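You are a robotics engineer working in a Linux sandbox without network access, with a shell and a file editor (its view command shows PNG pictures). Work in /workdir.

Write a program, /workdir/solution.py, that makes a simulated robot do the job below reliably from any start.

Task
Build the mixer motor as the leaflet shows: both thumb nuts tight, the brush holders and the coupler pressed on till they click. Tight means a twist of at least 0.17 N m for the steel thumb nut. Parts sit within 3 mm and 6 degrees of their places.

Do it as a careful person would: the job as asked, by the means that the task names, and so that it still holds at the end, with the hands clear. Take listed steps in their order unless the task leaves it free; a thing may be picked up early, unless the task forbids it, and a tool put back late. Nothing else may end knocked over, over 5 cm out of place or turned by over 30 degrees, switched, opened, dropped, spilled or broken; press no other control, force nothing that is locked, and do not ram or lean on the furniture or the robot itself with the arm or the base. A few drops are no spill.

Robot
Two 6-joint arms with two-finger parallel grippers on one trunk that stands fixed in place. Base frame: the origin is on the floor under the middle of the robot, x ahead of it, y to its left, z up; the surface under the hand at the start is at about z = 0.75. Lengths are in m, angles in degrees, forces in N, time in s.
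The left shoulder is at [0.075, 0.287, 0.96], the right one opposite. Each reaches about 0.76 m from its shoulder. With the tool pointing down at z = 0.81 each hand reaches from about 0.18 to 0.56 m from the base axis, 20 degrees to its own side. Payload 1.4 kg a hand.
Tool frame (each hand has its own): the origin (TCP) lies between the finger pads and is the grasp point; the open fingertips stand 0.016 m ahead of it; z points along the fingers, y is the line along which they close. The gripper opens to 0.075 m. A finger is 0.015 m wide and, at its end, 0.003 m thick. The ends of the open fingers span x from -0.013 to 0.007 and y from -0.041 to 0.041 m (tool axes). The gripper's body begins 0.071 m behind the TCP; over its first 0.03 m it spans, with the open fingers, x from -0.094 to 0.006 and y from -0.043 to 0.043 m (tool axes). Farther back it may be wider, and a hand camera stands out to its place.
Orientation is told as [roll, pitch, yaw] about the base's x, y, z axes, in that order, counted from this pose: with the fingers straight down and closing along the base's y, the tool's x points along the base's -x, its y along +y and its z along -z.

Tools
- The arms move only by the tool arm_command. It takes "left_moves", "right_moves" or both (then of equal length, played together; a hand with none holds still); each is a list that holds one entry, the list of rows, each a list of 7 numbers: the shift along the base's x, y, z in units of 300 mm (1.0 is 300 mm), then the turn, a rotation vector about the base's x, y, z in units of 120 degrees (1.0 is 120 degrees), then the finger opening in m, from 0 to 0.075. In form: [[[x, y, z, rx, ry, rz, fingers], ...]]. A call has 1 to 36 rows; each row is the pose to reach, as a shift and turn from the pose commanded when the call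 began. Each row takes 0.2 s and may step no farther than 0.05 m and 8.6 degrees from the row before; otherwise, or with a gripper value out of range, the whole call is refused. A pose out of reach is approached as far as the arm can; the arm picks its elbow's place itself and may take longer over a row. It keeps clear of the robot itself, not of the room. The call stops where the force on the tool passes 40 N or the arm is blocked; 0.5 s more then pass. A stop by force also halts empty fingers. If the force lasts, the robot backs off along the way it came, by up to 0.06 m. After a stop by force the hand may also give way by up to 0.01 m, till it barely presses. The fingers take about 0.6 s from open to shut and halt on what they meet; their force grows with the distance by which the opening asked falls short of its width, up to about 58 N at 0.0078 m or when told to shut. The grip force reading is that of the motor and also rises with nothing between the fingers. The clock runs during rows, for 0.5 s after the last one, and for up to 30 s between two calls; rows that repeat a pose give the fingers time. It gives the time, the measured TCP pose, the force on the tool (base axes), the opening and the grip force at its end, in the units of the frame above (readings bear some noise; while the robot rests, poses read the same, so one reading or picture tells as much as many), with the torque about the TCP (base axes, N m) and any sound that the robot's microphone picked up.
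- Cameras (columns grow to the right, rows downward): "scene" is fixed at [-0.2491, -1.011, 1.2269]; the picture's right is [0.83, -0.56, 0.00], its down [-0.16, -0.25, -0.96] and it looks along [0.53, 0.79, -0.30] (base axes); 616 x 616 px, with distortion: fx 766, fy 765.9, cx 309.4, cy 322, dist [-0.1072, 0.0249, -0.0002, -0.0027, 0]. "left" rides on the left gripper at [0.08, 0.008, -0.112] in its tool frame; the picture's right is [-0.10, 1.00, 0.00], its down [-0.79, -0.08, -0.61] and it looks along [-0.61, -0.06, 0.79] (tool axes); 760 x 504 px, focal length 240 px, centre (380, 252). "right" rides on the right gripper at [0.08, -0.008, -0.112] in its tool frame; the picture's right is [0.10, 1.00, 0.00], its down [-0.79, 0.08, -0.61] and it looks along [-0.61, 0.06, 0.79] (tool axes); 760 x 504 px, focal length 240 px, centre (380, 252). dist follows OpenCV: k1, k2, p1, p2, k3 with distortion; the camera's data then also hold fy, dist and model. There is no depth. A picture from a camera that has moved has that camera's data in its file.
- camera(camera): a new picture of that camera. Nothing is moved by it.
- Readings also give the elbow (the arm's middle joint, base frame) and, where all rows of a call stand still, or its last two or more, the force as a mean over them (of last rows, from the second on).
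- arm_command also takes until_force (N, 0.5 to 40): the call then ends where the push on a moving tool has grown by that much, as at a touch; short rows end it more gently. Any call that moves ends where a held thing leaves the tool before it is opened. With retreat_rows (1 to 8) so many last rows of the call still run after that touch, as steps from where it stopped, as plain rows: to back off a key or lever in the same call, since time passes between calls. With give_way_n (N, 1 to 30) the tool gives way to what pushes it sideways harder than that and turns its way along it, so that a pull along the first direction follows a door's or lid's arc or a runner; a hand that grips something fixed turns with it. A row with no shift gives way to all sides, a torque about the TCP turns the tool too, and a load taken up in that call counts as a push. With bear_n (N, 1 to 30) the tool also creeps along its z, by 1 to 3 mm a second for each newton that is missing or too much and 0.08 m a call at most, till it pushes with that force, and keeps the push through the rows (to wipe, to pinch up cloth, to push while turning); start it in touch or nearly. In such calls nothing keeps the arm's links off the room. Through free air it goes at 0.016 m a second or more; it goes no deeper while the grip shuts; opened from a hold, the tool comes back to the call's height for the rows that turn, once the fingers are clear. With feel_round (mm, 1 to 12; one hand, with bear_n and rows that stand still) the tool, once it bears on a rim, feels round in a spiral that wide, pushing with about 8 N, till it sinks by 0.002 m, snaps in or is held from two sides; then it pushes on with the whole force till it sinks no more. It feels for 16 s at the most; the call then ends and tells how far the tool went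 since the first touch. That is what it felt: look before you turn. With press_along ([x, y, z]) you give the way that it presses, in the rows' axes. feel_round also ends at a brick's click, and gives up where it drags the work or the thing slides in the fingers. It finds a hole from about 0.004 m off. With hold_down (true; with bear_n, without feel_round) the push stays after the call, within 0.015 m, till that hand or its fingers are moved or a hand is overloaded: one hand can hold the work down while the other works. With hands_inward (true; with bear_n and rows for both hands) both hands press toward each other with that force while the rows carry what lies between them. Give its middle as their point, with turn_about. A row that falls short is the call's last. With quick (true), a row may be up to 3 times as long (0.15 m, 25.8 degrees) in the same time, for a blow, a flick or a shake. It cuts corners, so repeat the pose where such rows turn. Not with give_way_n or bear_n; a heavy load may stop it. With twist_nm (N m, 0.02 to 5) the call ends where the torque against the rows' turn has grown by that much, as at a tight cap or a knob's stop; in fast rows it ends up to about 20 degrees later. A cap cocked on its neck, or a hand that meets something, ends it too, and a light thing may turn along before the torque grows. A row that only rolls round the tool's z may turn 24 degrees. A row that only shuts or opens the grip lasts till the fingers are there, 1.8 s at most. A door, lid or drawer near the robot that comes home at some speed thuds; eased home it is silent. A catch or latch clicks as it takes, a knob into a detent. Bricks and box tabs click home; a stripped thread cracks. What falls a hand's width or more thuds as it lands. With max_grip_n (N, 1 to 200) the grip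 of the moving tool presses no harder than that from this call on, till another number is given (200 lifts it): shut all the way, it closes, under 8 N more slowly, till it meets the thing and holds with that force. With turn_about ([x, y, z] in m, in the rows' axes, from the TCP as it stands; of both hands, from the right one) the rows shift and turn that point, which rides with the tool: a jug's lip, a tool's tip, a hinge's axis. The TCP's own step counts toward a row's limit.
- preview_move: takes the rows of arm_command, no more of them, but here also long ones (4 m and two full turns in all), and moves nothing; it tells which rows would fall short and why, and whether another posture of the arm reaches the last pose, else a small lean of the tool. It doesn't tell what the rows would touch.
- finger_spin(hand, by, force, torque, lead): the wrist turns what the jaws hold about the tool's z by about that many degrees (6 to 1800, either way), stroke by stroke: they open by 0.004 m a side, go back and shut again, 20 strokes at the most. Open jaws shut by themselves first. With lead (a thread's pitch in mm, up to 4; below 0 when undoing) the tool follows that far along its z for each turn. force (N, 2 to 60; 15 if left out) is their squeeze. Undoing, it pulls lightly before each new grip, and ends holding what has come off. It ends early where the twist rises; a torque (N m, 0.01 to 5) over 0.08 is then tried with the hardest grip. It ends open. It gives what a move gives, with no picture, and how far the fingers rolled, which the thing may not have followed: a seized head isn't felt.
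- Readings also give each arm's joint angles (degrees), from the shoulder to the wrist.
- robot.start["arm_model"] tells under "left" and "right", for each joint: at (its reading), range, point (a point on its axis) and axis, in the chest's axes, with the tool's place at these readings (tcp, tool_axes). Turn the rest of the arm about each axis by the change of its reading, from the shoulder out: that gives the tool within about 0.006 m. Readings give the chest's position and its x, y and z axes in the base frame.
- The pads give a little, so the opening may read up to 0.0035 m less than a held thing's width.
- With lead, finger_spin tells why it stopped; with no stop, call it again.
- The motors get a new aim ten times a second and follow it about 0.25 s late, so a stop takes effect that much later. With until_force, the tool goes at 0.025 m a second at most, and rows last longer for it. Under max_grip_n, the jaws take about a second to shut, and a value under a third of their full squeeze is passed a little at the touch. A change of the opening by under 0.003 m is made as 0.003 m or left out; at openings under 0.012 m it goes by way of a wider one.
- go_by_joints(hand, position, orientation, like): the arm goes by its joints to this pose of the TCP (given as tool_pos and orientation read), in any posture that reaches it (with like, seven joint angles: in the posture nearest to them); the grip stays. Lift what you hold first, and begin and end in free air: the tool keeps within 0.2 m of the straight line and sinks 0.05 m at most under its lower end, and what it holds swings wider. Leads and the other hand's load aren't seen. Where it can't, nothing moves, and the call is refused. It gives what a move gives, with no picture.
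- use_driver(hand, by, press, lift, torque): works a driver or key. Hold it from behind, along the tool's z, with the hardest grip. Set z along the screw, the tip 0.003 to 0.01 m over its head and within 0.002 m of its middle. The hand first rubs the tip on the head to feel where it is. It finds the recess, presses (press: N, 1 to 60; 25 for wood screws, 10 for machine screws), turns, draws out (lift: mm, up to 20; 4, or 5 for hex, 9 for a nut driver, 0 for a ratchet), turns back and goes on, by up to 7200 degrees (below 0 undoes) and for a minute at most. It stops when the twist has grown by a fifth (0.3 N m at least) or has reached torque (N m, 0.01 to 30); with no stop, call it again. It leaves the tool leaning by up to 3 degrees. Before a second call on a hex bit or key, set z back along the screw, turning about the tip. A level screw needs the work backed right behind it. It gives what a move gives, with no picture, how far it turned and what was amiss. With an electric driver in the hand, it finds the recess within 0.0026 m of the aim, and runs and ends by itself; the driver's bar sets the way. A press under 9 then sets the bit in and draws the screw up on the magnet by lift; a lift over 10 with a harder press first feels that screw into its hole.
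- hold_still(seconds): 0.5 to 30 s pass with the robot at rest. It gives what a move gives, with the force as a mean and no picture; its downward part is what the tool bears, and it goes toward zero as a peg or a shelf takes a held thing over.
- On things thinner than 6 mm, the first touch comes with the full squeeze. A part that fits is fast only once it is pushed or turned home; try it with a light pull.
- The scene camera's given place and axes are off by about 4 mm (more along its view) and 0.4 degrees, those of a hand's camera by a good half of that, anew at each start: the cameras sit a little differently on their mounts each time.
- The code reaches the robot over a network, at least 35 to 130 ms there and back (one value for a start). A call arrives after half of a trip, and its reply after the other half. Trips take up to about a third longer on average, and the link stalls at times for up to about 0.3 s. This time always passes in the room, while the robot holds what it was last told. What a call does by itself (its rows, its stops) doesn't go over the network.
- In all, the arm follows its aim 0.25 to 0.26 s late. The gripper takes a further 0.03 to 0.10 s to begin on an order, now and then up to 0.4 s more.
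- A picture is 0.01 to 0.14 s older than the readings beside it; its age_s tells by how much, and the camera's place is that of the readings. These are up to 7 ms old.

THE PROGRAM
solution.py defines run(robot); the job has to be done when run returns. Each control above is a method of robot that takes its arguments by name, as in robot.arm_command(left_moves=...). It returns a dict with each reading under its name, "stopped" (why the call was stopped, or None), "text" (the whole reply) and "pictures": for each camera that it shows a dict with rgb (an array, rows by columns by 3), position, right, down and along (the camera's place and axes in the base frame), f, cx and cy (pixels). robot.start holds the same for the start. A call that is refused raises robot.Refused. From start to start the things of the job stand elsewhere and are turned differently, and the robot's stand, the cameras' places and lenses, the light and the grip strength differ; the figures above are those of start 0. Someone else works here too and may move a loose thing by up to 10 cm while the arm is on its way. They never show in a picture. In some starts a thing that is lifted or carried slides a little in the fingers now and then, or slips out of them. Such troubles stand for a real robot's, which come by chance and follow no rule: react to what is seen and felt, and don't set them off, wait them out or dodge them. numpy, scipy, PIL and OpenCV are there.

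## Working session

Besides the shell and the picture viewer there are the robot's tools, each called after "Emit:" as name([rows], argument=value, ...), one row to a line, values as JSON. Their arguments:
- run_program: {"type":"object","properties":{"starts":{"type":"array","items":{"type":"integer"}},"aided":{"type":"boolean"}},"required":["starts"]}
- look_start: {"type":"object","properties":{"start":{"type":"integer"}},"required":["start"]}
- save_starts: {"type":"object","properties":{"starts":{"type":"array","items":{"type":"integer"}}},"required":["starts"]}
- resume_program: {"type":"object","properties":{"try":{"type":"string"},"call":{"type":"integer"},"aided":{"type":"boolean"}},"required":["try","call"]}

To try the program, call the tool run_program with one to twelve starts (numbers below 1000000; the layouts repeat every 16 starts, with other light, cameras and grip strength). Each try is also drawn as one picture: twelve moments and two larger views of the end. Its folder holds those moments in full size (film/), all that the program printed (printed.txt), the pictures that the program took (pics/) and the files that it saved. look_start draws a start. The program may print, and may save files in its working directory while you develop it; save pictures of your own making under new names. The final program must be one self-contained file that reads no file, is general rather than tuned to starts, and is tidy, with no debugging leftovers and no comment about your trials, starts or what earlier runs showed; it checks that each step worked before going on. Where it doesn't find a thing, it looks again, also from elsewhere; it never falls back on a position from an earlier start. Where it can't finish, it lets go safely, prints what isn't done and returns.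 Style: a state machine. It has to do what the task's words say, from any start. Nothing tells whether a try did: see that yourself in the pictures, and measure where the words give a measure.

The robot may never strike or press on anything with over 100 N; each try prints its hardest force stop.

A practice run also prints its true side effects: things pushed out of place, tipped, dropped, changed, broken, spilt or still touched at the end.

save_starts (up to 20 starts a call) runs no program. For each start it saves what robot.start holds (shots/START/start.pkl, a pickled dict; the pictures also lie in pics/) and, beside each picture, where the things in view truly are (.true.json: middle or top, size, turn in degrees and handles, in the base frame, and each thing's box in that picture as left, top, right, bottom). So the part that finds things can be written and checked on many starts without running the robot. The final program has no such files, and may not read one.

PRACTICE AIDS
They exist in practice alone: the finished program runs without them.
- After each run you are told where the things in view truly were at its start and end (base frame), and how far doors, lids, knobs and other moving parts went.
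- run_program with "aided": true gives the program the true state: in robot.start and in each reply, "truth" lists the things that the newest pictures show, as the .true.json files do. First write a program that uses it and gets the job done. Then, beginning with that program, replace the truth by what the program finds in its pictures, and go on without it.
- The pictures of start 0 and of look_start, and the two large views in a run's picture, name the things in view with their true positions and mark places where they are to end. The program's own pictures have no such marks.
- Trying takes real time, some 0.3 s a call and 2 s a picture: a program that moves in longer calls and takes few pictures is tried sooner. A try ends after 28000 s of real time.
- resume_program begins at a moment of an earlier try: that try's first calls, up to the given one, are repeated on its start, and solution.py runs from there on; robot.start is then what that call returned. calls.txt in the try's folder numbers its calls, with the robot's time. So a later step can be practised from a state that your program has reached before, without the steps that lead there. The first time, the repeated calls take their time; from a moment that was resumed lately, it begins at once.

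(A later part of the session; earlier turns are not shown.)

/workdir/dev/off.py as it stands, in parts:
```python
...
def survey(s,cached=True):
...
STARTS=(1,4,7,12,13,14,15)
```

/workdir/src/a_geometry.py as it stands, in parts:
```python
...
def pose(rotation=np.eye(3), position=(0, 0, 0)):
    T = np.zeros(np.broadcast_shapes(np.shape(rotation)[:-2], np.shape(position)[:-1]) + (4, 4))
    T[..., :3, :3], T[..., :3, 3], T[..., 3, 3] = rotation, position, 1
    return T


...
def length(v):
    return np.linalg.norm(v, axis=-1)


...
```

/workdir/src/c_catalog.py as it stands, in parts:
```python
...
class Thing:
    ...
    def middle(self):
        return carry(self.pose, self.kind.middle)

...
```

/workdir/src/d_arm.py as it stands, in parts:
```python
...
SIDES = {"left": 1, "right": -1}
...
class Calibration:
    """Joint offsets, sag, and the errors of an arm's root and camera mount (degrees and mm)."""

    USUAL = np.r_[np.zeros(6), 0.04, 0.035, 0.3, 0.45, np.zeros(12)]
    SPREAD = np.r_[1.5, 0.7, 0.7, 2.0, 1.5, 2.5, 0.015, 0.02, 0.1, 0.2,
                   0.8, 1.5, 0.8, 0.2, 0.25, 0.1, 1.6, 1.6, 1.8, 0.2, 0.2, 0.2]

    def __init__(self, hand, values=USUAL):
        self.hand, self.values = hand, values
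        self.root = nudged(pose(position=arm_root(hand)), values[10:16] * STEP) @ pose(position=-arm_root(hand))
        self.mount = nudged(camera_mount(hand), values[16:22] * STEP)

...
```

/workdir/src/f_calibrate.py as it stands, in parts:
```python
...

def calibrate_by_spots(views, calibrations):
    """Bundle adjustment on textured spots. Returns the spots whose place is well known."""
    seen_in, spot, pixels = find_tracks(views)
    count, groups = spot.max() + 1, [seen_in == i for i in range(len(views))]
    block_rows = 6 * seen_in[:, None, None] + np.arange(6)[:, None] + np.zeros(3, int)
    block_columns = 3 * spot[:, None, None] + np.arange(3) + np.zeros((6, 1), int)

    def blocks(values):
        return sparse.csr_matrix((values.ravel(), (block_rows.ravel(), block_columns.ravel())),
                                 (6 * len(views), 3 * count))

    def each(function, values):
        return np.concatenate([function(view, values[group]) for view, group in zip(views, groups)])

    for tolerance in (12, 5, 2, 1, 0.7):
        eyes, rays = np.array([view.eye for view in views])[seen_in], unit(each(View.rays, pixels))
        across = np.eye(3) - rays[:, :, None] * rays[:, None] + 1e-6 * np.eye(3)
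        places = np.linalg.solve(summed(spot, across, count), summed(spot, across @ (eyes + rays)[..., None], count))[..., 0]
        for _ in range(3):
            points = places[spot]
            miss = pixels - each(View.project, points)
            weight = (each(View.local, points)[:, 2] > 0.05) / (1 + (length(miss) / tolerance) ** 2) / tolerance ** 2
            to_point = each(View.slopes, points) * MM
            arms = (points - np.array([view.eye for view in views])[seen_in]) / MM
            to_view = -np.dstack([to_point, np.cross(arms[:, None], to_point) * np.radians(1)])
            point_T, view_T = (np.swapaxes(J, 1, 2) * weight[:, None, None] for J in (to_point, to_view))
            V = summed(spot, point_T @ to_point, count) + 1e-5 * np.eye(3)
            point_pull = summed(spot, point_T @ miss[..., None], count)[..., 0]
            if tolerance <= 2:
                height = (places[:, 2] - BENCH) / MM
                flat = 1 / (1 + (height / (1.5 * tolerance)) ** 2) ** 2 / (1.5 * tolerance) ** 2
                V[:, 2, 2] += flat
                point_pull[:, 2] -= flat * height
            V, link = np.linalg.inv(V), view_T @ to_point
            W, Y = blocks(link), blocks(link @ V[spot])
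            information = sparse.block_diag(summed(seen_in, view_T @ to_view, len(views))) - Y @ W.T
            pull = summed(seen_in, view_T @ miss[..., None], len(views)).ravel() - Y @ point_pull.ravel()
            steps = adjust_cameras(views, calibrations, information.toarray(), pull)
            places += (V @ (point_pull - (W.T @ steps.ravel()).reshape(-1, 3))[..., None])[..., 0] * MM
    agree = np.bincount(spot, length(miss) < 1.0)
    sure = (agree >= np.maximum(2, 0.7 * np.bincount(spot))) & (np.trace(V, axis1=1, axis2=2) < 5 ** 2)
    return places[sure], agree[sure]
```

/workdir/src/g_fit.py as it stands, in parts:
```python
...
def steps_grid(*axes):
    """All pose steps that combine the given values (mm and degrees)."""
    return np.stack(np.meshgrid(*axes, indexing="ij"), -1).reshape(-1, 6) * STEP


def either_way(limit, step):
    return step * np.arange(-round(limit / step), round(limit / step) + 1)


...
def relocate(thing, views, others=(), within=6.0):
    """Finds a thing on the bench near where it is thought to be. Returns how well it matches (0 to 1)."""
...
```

```bash
cd /workdir; python3 - <<'E'
s=open('/workdir/src/f_calibrate.py').read()
s=s.replace('''            if tolerance <= 2:
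                height = (places[:, 2] - BENCH) / MM
                flat = 1 / (1 + (height / (1.5 * tolerance)) ** 2) ** 2 / (1.5 * tolerance) ** 2
                V[:, 2, 2] += flat
                point_pull[:, 2] -= flat * height
''','''            V[:, 2, 2] += flat
            point_pull[:, 2] -= flat * (places[:, 2] - BENCH) / MM
''')
s=s.replace('''    for tolerance in (12, 5, 2, 1, 0.7):
''','''    flat = np.zeros(count)
    for tolerance in (12, 5, 2, 1, 0.7, 0.7):
''')
s=s.replace('''    agree = np.bincount(spot, length(miss) < 1.0)
    sure = (agree >= np.maximum(2, 0.7 * np.bincount(spot))) & (np.trace(V, axis1=1, axis2=2) < 5 ** 2)
    return''','''        agree = np.bincount(spot, length(miss) < 1.0)
        sure = (agree >= np.maximum(2, 0.7 * np.bincount(spot))) & (np.trace(V, axis1=1, axis2=2) < 5 ** 2)
        if tolerance == 1:
            flat[sure] = on_bench(places[sure]) / 1.5 ** 2
    return''')
s=s.replace('''def calibrate_by_spots''','''def on_bench(places):
    """Which of the places lie in the best-filled plane that is about level and at about the bench's height."""
    planes = steps_grid(*[either_way(35, 2)] * 2, either_way(15, 0.5), [0], [0], [0])[:, :3]
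    terms, heights = np.c_[places[:, :2] - [0.4, 0], np.ones(len(places))], places[:, 2] - BENCH
    near = np.flatnonzero(np.abs(heights) < 0.03)[:400]
    votes = [np.exp(-0.5 * ((part @ terms[near].T - heights[near]) / MM) ** 2).sum(1) for part in np.array_split(planes, 60)]
    return np.abs(terms @ planes[np.argmax(np.concatenate(votes))] - heights) < 1.5 * MM


def calibrate_by_spots''')
open('/workdir/src/f_calibrate.py','w').write(s)
E
sed -i 's/0.04, 0.035, 0.3, 0.45, np.zeros(12)/0.04, 0.04, 0.35, 0.7, np.zeros(12)/' src/d_arm.py
cat > /tmp/t1.py <<'E'
import sys; sys.path.insert(0,'/workdir/dev')
from off import *
ims=[]
for s in STARTS:
    L,V,cal,(P,n),tr=survey(s,False);D=[];t0=time.time();Q=[]
    for t in tr:
        if t.kind is BOARD: continue
        o=Thing(t.kind,t.pose.copy());q=relocate(o,V,[x for x in tr if x is not t],10);D.append(np.r_[t.middle[:2],gap(t.pose,o.pose)/STEP]);Q.append(q)
    D=np.array(D);A=np.c_[np.ones(len(D)),D[:,:2]-[.4,0]];c=np.linalg.lstsq(A,D[:,2:5],rcond=None)[0];print(s,'%.1f'%(time.time()-t0),c.T.ravel(),(D[:,2:5]-A@c).std(0),np.array(Q))
    print(np.histogram((P[:,2]-BENCH)*1e3,np.arange(-20,21,2))[0])
    for h in SIDES: print('  ',cal[h].values)
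E
python3 /tmp/t1.py
```

```text
1 1.2 [ -6.89 -20.85  -2.9   -3.03 -18.46  -7.57  -0.07   0.24  -0.2 ] [3.78 6.7  0.08] [0.14 0.28 0.17 0.06 0.05 0.04 0.1  0.09 0.08 0.19 0.15 0.09 0.01 0.09 0.01 0.08]
[ 2  4  3  6 17 14 17  7  6 23 35  6  7  8  3  5 13 27 12  2]
   [-1.42 -0.19 -0.65  0.24 -0.05 -2.73  0.04  0.04  0.38  0.89 -0.07  0.22 -0.26  0.69  0.13 -0.01  1.16  0.11 -1.84 -0.06 -0.13  0.02]
   [-1.19 -1.34 -1.35 -1.66  0.14  3.58  0.03  0.05  0.45  0.76  0.07 -0.22 -0.64  0.47 -0.   -0.01 -2.68 -0.21  4.5  -0.33  0.02 -0.01]
4 1.1 [ -7.04  17.52  12.18 -11.34  13.19 -11.58  -0.21   0.74  -0.13] [1.77 2.31 0.16] [0.21 0.75 0.35 0.11 0.1  0.15 0.11 0.55 0.14 0.24 0.19 0.2  0.63 0.43 0.06 0.11]
[ 1  0  0  1  1  1  1  2  7 35 32 10 11 20 19  7 10  8  8  3]
   [-1.72  0.37  0.26  0.84  0.45  0.3   0.04  0.04  0.32  0.81 -0.1  -1.4   0.12 -0.01  0.   -0.01  1.84 -1.04 -2.73  0.06  0.01  0.04]
   [-1.86 -0.01 -0.42 -2.19  1.09  4.9   0.04  0.05  0.42  0.7   0.1   1.41  0.07 -0.05 -0.4  -0.01 -0.57 -1.61  0.33 -0.16 -0.02  0.02]
7 1.1 [-7.69 10.03  2.02  3.76  4.74 -6.17 -0.08  0.98  0.15] [3.83 3.3  0.2 ] [0.16 0.07 0.11 0.16 0.39 0.36 0.19 0.08 0.24 0.24 0.16 0.1  0.17 0.16 0.16 0.13]
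[ 1  0  0  0  1  1  4  3 14 27 25 13  7  3  3  6  9  9  7  2]
   [ 0.89 -0.15 -0.08 -3.65  0.1   0.87  0.05  0.05  0.43  0.93  0.04 -0.99  0.19  0.61  0.02  0.   -0.91 -0.12 -1.48  0.02 -0.28 -0.  ]
   [ 0.67 -0.08 -0.41 -0.85  0.25  1.18  0.03  0.05  0.42  0.79 -0.04  0.99 -0.19  0.21  0.39  0.   -2.88 -0.37  2.24 -0.13  0.    0.01]
12 1.1 [-9.6   5.08 -0.21  2.5   5.3   6.07 -0.12  0.02 -0.16] [1.48 1.02 0.2 ] [0.21 0.16 0.31 0.24 0.2  0.06 0.15 0.23 0.13 0.06 0.21 0.13 0.08 0.21 0.14 0.17]
[ 0  1  1  4  9 11 10  5 11 24 17  6 20  7  2 11  4 25 13  4]
   [ 0.55 -0.81 -0.07 -1.32 -2.01 -0.55  0.04  0.04  0.34  0.88  0.02  2.72 -0.14  0.53  0.18  0.   -1.52 -1.26  1.78  0.04  0.18  0.04]
   [ 0.4  -0.53 -1.2   0.6  -0.39 -2.07  0.03  0.05  0.38  0.91 -0.02 -2.72 -0.62  0.61  0.47  0.    0.58 -0.09 -2.07  0.23 -0.22  0.02]
13 1.1 [-9.95 -1.17  4.83 -3.87 -9.07 -8.55 -0.2   1.12 -0.44] [1.43 3.15 0.19] [0.16 0.33 0.35 0.29 0.25 0.32 0.07 0.13 0.12 0.2  0.35 0.07 0.17 0.18 0.2  0.28]
[ 1  1  1  0  3  7 14  5  5 14 23  9  7  7  4  4 16  7  7  5]
   [-0.24 -0.31 -0.83  0.28 -2.18  0.63  0.04  0.05  0.46  0.77 -0.06  2.48 -0.36  0.17 -0.21 -0.   -1.06  0.18  0.98  0.15  0.06 -0.01]
   [-1.56  0.02 -0.84 -1.9   2.07 -2.78  0.04  0.05  0.5   0.87  0.05 -2.46 -0.26 -0.19  0.45 -0.01  1.36 -0.95 -2.57 -0.01 -0.05  0.05]
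14 1.1 [ -1.5   18.22 -13.33  10.93 -33.84  -2.88  -0.12   0.16   0.21] [5.2  4.78 0.11] [0.22 0.19 0.31 0.72 0.06 0.11 0.07 0.13 0.35 0.27 0.17 0.17 0.54 0.12 0.34 0.12]
[ 0  0  0  0  0  0  0  4  3 34 33  9 18 16 24 12 11  6  5  9]
   [ 2.09  0.43  0.11 -1.82 -0.31 -3.95  0.04  0.04  0.35  0.78  0.13 -1.69  0.29  0.19  0.08  0.01  2.11 -2.12 -2.15  0.09  0.18  0.1 ]
   [ 2.77  0.1   0.34  2.87 -2.65 -1.43  0.04  0.04  0.33  0.84 -0.14  1.68  0.07  0.45 -0.19  0.01  0.71 -1.7  -0.03 -0.04  0.11  0.07]
15 1.1 [-7.55 -5.59 -0.67 -3.78 -9.62  3.86 -0.33  2.24 -0.11] [1.4  2.21 0.22] [0.5  0.22 0.29 0.3  0.24 0.33 0.16 0.09 0.21 0.31 0.33 0.13 0.25 0.21 0.27 0.17]
[ 0  1  1  3  0  7  2  5  4 22 23 14 17  7  6  6  7 16 13  8]
   [-0.24 -0.2  -0.24 -0.22 -0.07 -1.61  0.04  0.05  0.42  0.91 -0.02 -1.19 -0.05 -0.14  0.04 -0.    1.5   2.3  -3.22  0.09 -0.24 -0.06]
   [-0.21 -0.42 -0.17 -0.75 -0.73  2.82  0.04  0.05  0.51  0.73  0.01  1.2  -0.04 -0.04 -0.19 -0.    1.79  0.82 -2.81  0.12 -0.16 -0.05]
```

```bash
cd /workdir; ls -la . src dev; wc -l src/*.py dev/*.py
```

```text
.:
total 40
drwxr-xr-x  8 agent agent 4096 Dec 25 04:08 .
drwxr-xr-x 22 root  root  4096 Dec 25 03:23 ..
drwxr-xr-x  3 agent agent 4096 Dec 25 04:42 dev
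drwxr-xr-x  2 agent agent 4096 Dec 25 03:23 pics
drwxr-xr-x 18 agent agent 4096 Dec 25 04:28 runs
drwxr-xr-x 18 agent agent 4096 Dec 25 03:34 shots
-rw-r--r--  1 agent agent   70 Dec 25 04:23 solution.py
drwxr-xr-x  2 agent agent 4096 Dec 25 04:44 src
drwxr-xr-x  3 agent agent 4096 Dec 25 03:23 start0

dev:
total 2652
drwxr-xr-x 3 agent agent    4096 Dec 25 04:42 .
drwxr-xr-x 8 agent agent    4096 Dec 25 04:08 ..
drwxr-xr-x 2 agent agent    4096 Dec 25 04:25 __pycache__
-rw-r--r-- 1 agent agent     292 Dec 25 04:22 build.py
-rw-r--r-- 1 agent agent    3122 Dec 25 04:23 collect.py
-rw-r--r-- 1 agent agent  187055 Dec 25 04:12 layouts.png
-rw-r--r-- 1 agent agent    1406 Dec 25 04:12 layouts.py
-rw-r--r-- 1 agent agent 2460272 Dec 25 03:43 leaflet.png
-rw-r--r-- 1 agent agent    7460 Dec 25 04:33 lib.py
-rw-r--r-- 1 agent agent    6387 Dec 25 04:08 meas.py
-rw-r--r-- 1 agent agent    4185 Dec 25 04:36 model_test.py
-rw-r--r-- 1 agent agent    2235 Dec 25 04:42 off.py
-rw-r--r-- 1 agent agent    4702 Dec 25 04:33 sfm.py
-rw-r--r-- 1 agent agent     754 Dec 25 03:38 tile.py

src:
total 60
drwxr-xr-x 2 agent agent 4096 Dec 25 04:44 .
drwxr-xr-x 8 agent agent 4096 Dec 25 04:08 ..
-rw-r--r-- 1 agent agent 2505 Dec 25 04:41 a_geometry.py
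-rw-r--r-- 1 agent agent 4648 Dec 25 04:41 b_shape.py
-rw-r--r-- 1 agent agent 6000 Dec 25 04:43 c_catalog.py
-rw-r--r-- 1 agent agent 5865 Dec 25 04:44 d_arm.py
-rw-r--r-- 1 agent agent 5861 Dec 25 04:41 e_view.py
-rw-r--r-- 1 agent agent 7638 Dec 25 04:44 f_calibrate.py
-rw-r--r-- 1 agent agent 6177 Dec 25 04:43 g_fit.py
   88 src/a_geometry.py
  110 src/b_shape.py
  147 src/c_catalog.py
  127 src/d_arm.py
  122 src/e_view.py
  126 src/f_calibrate.py
  121 src/g_fit.py
    5 dev/build.py
   49 dev/collect.py
   25 dev/layouts.py
  113 dev/lib.py
   87 dev/meas.py
   52 dev/model_test.py
   29 dev/off.py
   64 dev/sfm.py
   15 dev/tile.py
 1280 total
```

```bash
cd /workdir; cat src/a_geometry.py src/b_shape.py src/c_catalog.py
```

```text
from dataclasses import dataclass
from functools import cached_property, lru_cache

import cv2
import numpy as np
from scipy import sparse
from scipy.sparse.csgraph import connected_components
from scipy.spatial import ConvexHull, cKDTree
from scipy.spatial.transform import Rotation

MM = 1e-3
UP = np.array([0.0, 0.0, 1.0])
BENCH = 0.75
STEP = np.array([MM, MM, MM, np.radians(1), np.radians(1), np.radians(1)])      # a pose step in mm and degrees


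# ---------------------------------------------------------------- geometry

def pose(rotation=np.eye(3), position=(0, 0, 0)):
    T = np.zeros(np.broadcast_shapes(np.shape(rotation)[:-2], np.shape(position)[:-1]) + (4, 4))
    T[..., :3, :3], T[..., :3, 3], T[..., 3, 3] = rotation, position, 1
    return T


def turn(vector):
    return Rotation.from_rotvec(vector).as_matrix()


def turn_vector(rotation):
    return Rotation.from_matrix(rotation).as_rotvec()


def about(axis, degrees):
    c, s = np.cos(np.radians(degrees)), np.sin(np.radians(degrees))
    i, j = (("xyz".index(axis) + k) % 3 for k in (1, 2))
    R = np.tile(np.eye(3), np.shape(degrees) + (1, 1))
    R[..., i, i], R[..., i, j], R[..., j, i], R[..., j, j] = c, -s, s, c
    return R


def inverse(T):
    return np.linalg.inv(T)


def carry(T, points):
    """Points given in T's axes, in the axes that T is given in. With many T, one set of points for each."""
    origin = T[:3, 3] if T.ndim == 2 else T[..., None, :3, 3]
    return np.asarray(points) @ np.swapaxes(T[..., :3, :3], -1, -2) + origin


def shifted(T, shift):
    return pose(T[..., :3, :3], T[..., :3, 3] + shift)


def nudged(T, step):
    """T shifted by step[:3] and turned about its own origin by step[3:]."""
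    return pose(turn(step[..., 3:]) @ T[..., :3, :3], T[..., :3, 3] + step[..., :3])


def gap(A, B):
    """The step that nudges A to B."""
    turning = turn_vector(B[..., :3, :3] @ np.swapaxes(A[..., :3, :3], -1, -2))
    return np.concatenate([B[..., :3, 3] - A[..., :3, 3], turning], -1)


def heading(T):
    return angle(T[..., 1, 0], T[..., 0, 0])


def angle(y, x):
    return np.degrees(np.arctan2(y, x))


def wrap(degrees, period=360):
    return (degrees + period / 2) % period - period / 2


def length(v):
    return np.linalg.norm(v, axis=-1)


def unit(v):
    return v / np.maximum(length(v), 1e-12)[..., None]


def half_spaces(points):
    """Rows [n, d] of the convex hull of points: n.p + d < 0 inside."""
    return np.unique(ConvexHull(points).equations.round(7), axis=0)


# ---------------------------------------------------------------- shapes

class Shape:
    """Edges, solids and colour marks of a thing. Built in mm, kept in m."""

    def __init__(self, spacing=2.0):
        self.spacing = spacing
        self.points, self.tangents, self.skin = np.zeros((3, 0, 3))
        self.barrels, self.solids, self.marks = [], [], {}

    def _edge(self, points, tangents):
        self.points = np.vstack([self.points, points * MM])
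        self.tangents = np.vstack([self.tangents, tangents])
        return self

    def line(self, a, b):
        a, b = np.array(a, float), np.array(b, float)
        n = max(1, round(length(b - a) / self.spacing))
        return self._edge(a + (b - a) * (np.arange(n)[:, None] + 0.5) / n, np.tile(unit(b - a), (n, 1)))

    def loop(self, corners, *heights):
        for z in heights:
            for a, b in zip(corners, np.roll(corners, -1, 0)):
                self.line([*a, z], [*b, z])
        return self

    def posts(self, corners, z0, z1):
        for corner in corners:
            self.line([*corner, z0], [*corner, z1])
        return self

    def circle(self, r, *heights, at=(0, 0), arc=(0, 360)):
        span = arc[1] - arc[0]
        n = max(round(12 * span / 360), round(np.radians(span) * r / self.spacing))
        a = np.radians(arc[0] + span * (np.arange(n) + 0.5) / n)
        for z in heights:
            self._edge(np.c_[at[0] + r * np.cos(a), at[1] + r * np.sin(a), np.full(n, z)],
                       np.c_[-np.sin(a), np.cos(a), np.zeros(n)])
        return self

    def prism(self, corners, z0, z1):
        """A convex solid: it hides what lies behind it and is in the gripper's way."""
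        self.solids.append(half_spaces(np.array([[*c, z] for c in corners for z in (z0, z1)]) * MM))
        middle = np.mean(corners, 0)
        rim = np.vstack([spaced(a, b, 7)[:-1] for a, b in zip(corners, np.roll(corners, -1, 0))])
        rings = int(length(rim - middle).min() / 9) + 1
        lid = np.vstack([middle + (rim - middle) * k / rings for k in range(1, rings + 1)])
        layers = [np.c_[rim, np.full(len(rim), z)] for z in spaced(z0, z1, 8)[:-1]] + [np.c_[lid, np.full(len(lid), z1)]]
        self.skin = np.vstack([self.skin] + [layer * MM for layer in layers])
        return self

    def barrel(self, r, z0, z1, at=(0, 0)):
        """An upright cylinder; its two outline edges depend on the view."""
        heights = spaced(z0, z1, min(self.spacing, (z1 - z0) / 3))[1:-1]
        self.barrels.append((np.array(at) * MM, r * MM, heights * MM))
        return self.prism(ring(r, 6 if r < 5 else 12, at), z0, z1)

    def paint(self, colour, corners, *heights):
        self.marks[colour] = np.array([[*c, z] for c in corners for z in heights]) * MM
        return self

    def outline(self, eye):
        """Edge points and tangents that show from eye, in the shape's own axes."""
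        points, tangents = [self.points], [self.tangents]
        for at, r, heights in self.barrels:
            along = unit(eye[:2] - at)
            c = r / max(length(eye[:2] - at), r)
            across = np.array([-along[1], along[0]]) * np.sqrt(1 - c * c)
            for side in (1, -1):
                points.append(np.c_[np.tile(at + r * (c * along + side * across), (len(heights), 1)), heights])
                tangents.append(np.tile(UP, (len(heights), 1)))
        points, tangents = np.vstack(points), np.vstack(tangents)
        shown = ~hidden(eye, points, self.solids)
        return points[shown], tangents[shown]


def spaced(a, b, step):
    """Even steps from a to b, both included."""
    return np.linspace(a, b, int(np.ceil(np.linalg.norm(np.subtract(b, a)) / step)) + 1)


def ring(r, n, at=(0, 0)):
    a = np.arange(n) * 2 * np.pi / n
    return np.c_[at[0] + r * np.cos(a), at[1] + r * np.sin(a)]


def rectangle(half_x, half_y, at=(0, 0)):
    return mirrored([(half_x, half_y)]) + at


def mirrored(quarter):
    """A polygon from the corners of its first quadrant."""
    q = np.array(quarter, float)
    return np.vstack([q, q[::-1] * [-1, 1], -q, q[::-1] * [1, -1]])


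def hidden(eye, points, solids, skin=0.6 * MM):
    """Which points lie behind one of the convex solids (shrunk by skin), seen from eye."""
    out = np.zeros(len(points), bool)
    for planes in solids:
        start = planes[:, :3] @ eye + planes[:, 3] + skin
        slope = (points - eye) @ planes[:, :3].T
        slope[np.abs(slope) < 1e-9] = 1e-9
        cut = -start / slope
        enter = np.where(slope < 0, cut, 0).max(1)
        leave = np.where(slope > 0, cut, 1).min(1)
        out |= enter < np.minimum(leave, 1)
    return out


# ---------------------------------------------------------------- the parts

STUD_X, STUD_TOP, SOCKET_Y = 40, 108, 28      # mm, in the frame's axes


def frame_shape():
    plate = mirrored([(64.4, 38.5), (62.7, 42.7), (58.5, 44.4)])
    shape = Shape(3.0).loop(plate, 1, 11).prism(plate, 0, 11.5)
    shape.spacing = 2.0
    shape.circle(16.9, 21.9).circle(13.3, 20.9).barrel(16.9, 12, 21)
    for side in (1, -1):
        block = rectangle(10, 11.6, (0, side * SOCKET_Y))
        shape.loop(block, 27.3).loop(rectangle(5.2, 7.2, (0, side * SOCKET_Y)), 28).prism(block, 12, 27.6)
        shape.barrel(2.95, 12, STUD_TOP - 3, (side * STUD_X, 0)).circle(1.5, STUD_TOP, at=(side * STUD_X, 0))
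        shape.prism(ring(1.5, 3, (side * STUD_X, 0)), STUD_TOP - 3, STUD_TOP)
    return shape


def bearing_shape():
    shape = Shape().circle(12.9, 0.5, 9.4).barrel(12.9, 0.3, 9.6)
    return shape.circle(10.35, 0, 10).circle(6.9, 0, 10).circle(4.3, 0.6, 9.4).paint("red", ring(8.6, 12), 0, 10)


def pillar_shape(height, colour):
    shape = Shape().circle(6.87, 0.6, height - 0.7).circle(3.5, 0.5, height - 0.5).barrel(6.9, 0.3, height - 0.3)
    return shape.paint(colour, ring(6.9, 12), 0.35 * height, 0.65 * height)


def holder_shape():
    body, peg = rectangle(7.8, 12.3), rectangle(4.9, 6.9)
    shape = Shape().loop(body, 9.1, 22.7).posts(body, 9.5, 22.5).prism(body, 9, 22.8)
    shape.loop(peg, 0.4).posts(peg, 1, 9).prism(peg, 0, 9)
    for side in (1, -1):
        plate = [(x, side * 14, z) for x, z in rectangle(4.4, 4.1, (0, 16))]
        for a, b in zip(plate, plate[1:] + plate[:1]):
            shape.line(a, b)
    return shape.prism(rectangle(4.2, 14.5), 12, 20).paint("dark", rectangle(7.8, 6), 12, 16, 20)


def stator_shape():
    core = mirrored([(48, 9), (21.5, 28)])
    shape = Shape(2.5).loop(core, 5.2, 27.5).posts(core, 6, 27).prism(core, 5, 27.7).circle(18.4, 5.2, 27.5)
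    for side in (1, -1):
        shape.circle(3.2, 5.2, 27.5, at=(side * STUD_X, 0))
        winding = [(x, side * y) for x, y in ((-18, 17), (-9, 26), (9, 26), (18, 17))]
        shape.prism(winding, 27.7, 32).prism(winding, 1, 5)
    return shape


def armature_shape():
    shape = Shape().barrel(4, 2, 10).barrel(6.5, 10, 13).barrel(10, 13, 27).barrel(16, 28, 33)
    shape.barrel(17, 33.5, 54).barrel(15.4, 54, 61).barrel(6.5, 64, 73).barrel(3.95, 73, 121.5)
    shape.circle(10, 13).circle(17, 34, 54).circle(15.4, 61).circle(6.5, 73).circle(3.0, 122.7)
    return shape.paint("copper", ring(11, 12), 63)


def bridge_shape():
    plate = mirrored([(50, 8), (14, 19)])
    shape = Shape(2.5).loop(plate, 0.2, 6.8).prism(plate, 0, 7)
    shape.circle(16.86, 12.3).circle(13.25, 11.2).prism(ring(16.86, 12), 7, 11.3)
    for side in (1, -1):
        shape.circle(3.2, 0, 7, at=(side * STUD_X, 0))
    return shape


def nut_shape():
    shape = Shape().circle(12.5, 4.5, 13.3).circle(2.95, 0.3, 13.6).barrel(12.5, 4.5, 13.7).barrel(7, 0, 4.5)
    return shape.paint("grey", ring(8.6, 12), 14)


def fan_shape():
    shape = Shape().circle(27, 8).circle(8.5, 17.7).circle(4.2, 17.7).prism(ring(27, 16), 6.3, 8)
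    shape.prism(ring(8.5, 8), 0, 17.7)
    for direction in ring(1, 12):
        shape.line([*direction * 11, 18], [*direction * 26, 18])
    shape.skin = np.vstack([shape.skin, np.c_[ring(27, 24), np.full(24, 18)] * MM])
    return shape


def coupler_shape():
    shape = Shape().circle(14.8, 0.7, 15).barrel(14.85, 0.3, 15.3).prism(ring(11, 8), 15.3, 18)
    return shape.paint("dark", ring(14.85, 12), 5, 10)


def board_shape():
    plank, block = rectangle(100, 18), rectangle(20, 22, (80, 0))
    shape = Shape(3.0).loop(plank, 0, 8).prism(plank, 0, 8).loop(block, 22).prism(block, 8, 22)
    for x in (-67, -37, -7, 23):
        shape.barrel(2.5, 8, 20, (x, 0))
    return shape.circle(4.3, 22, at=(59.5, 0))


@dataclass(eq=False)
class Kind:
    name: str
    shape: Shape
    height: float                   # mm
    count: int = 1
    period: float = 0               # degrees after which it looks the same; 0 if it is round
    rests: tuple = ((0, 0),)        # how it can lie: turn about its y, height of its origin (mm)

    def __post_init__(self):
        self.radius = length(self.shape.skin[:, :2]).max()
        self.middle = np.array([0, 0, self.height / 2 * MM])
        self.extent = length(self.shape.skin - self.middle).max()

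    def resting(self, rest, yaw, spot):
        """Its pose with its middle over spot."""
        tip, lift = rest
        R = about("z", yaw) @ about("y", tip)
        return pose(R, np.append(spot, BENCH + lift * MM) - (R @ self.middle) * [1, 1, 0])


FRAME = Kind("frame", frame_shape(), STUD_TOP, period=180)
BEARING = Kind("bearing", bearing_shape(), 10, 2, rests=((0, 0), (90, 13)))
HOLDER = Kind("brush holder", holder_shape(), 23, 2, 180, rests=((90, 7.9), (0, 0), (180, 23)))
BRASS = Kind("brass pillar", pillar_shape(38, "brass"), 38, 2, rests=((0, 0), (90, 7)))
STATOR = Kind("stator", stator_shape(), 33, period=180)
ARMATURE = Kind("armature", armature_shape(), 123, rests=((0, 0), (90, 17)))
BLUE = Kind("blue pillar", pillar_shape(20, "blue"), 20, 2, rests=((0, 0), (90, 7)))
BRIDGE = Kind("bridge", bridge_shape(), 13, period=180)
NUT = Kind("thumb nut", nut_shape(), 14, 2, rests=((0, 0), (90, 12.5), (180, 14)))
FAN = Kind("fan", fan_shape(), 18, period=30)
COUPLER = Kind("coupler", coupler_shape(), 18, rests=((0, 0), (90, 15), (180, 18)))
BOARD = Kind("peg board", board_shape(), 22, period=360)
KINDS = (FRAME, BOARD, STATOR, BRIDGE, FAN, ARMATURE, BEARING, COUPLER, HOLDER, NUT, BRASS, BLUE)


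@dataclass(eq=False)
class Thing:
    kind: Kind
    pose: np.ndarray

    @property
    def middle(self):
        return carry(self.pose, self.kind.middle)

    @property
    def skin(self):
        return carry(self.pose, self.kind.shape.skin)

    @property
    def turns(self):
        """Whether a turn about the vertical changes its looks."""
        return self.kind.period > 0 or abs(self.pose[2, 2]) < 0.9
```

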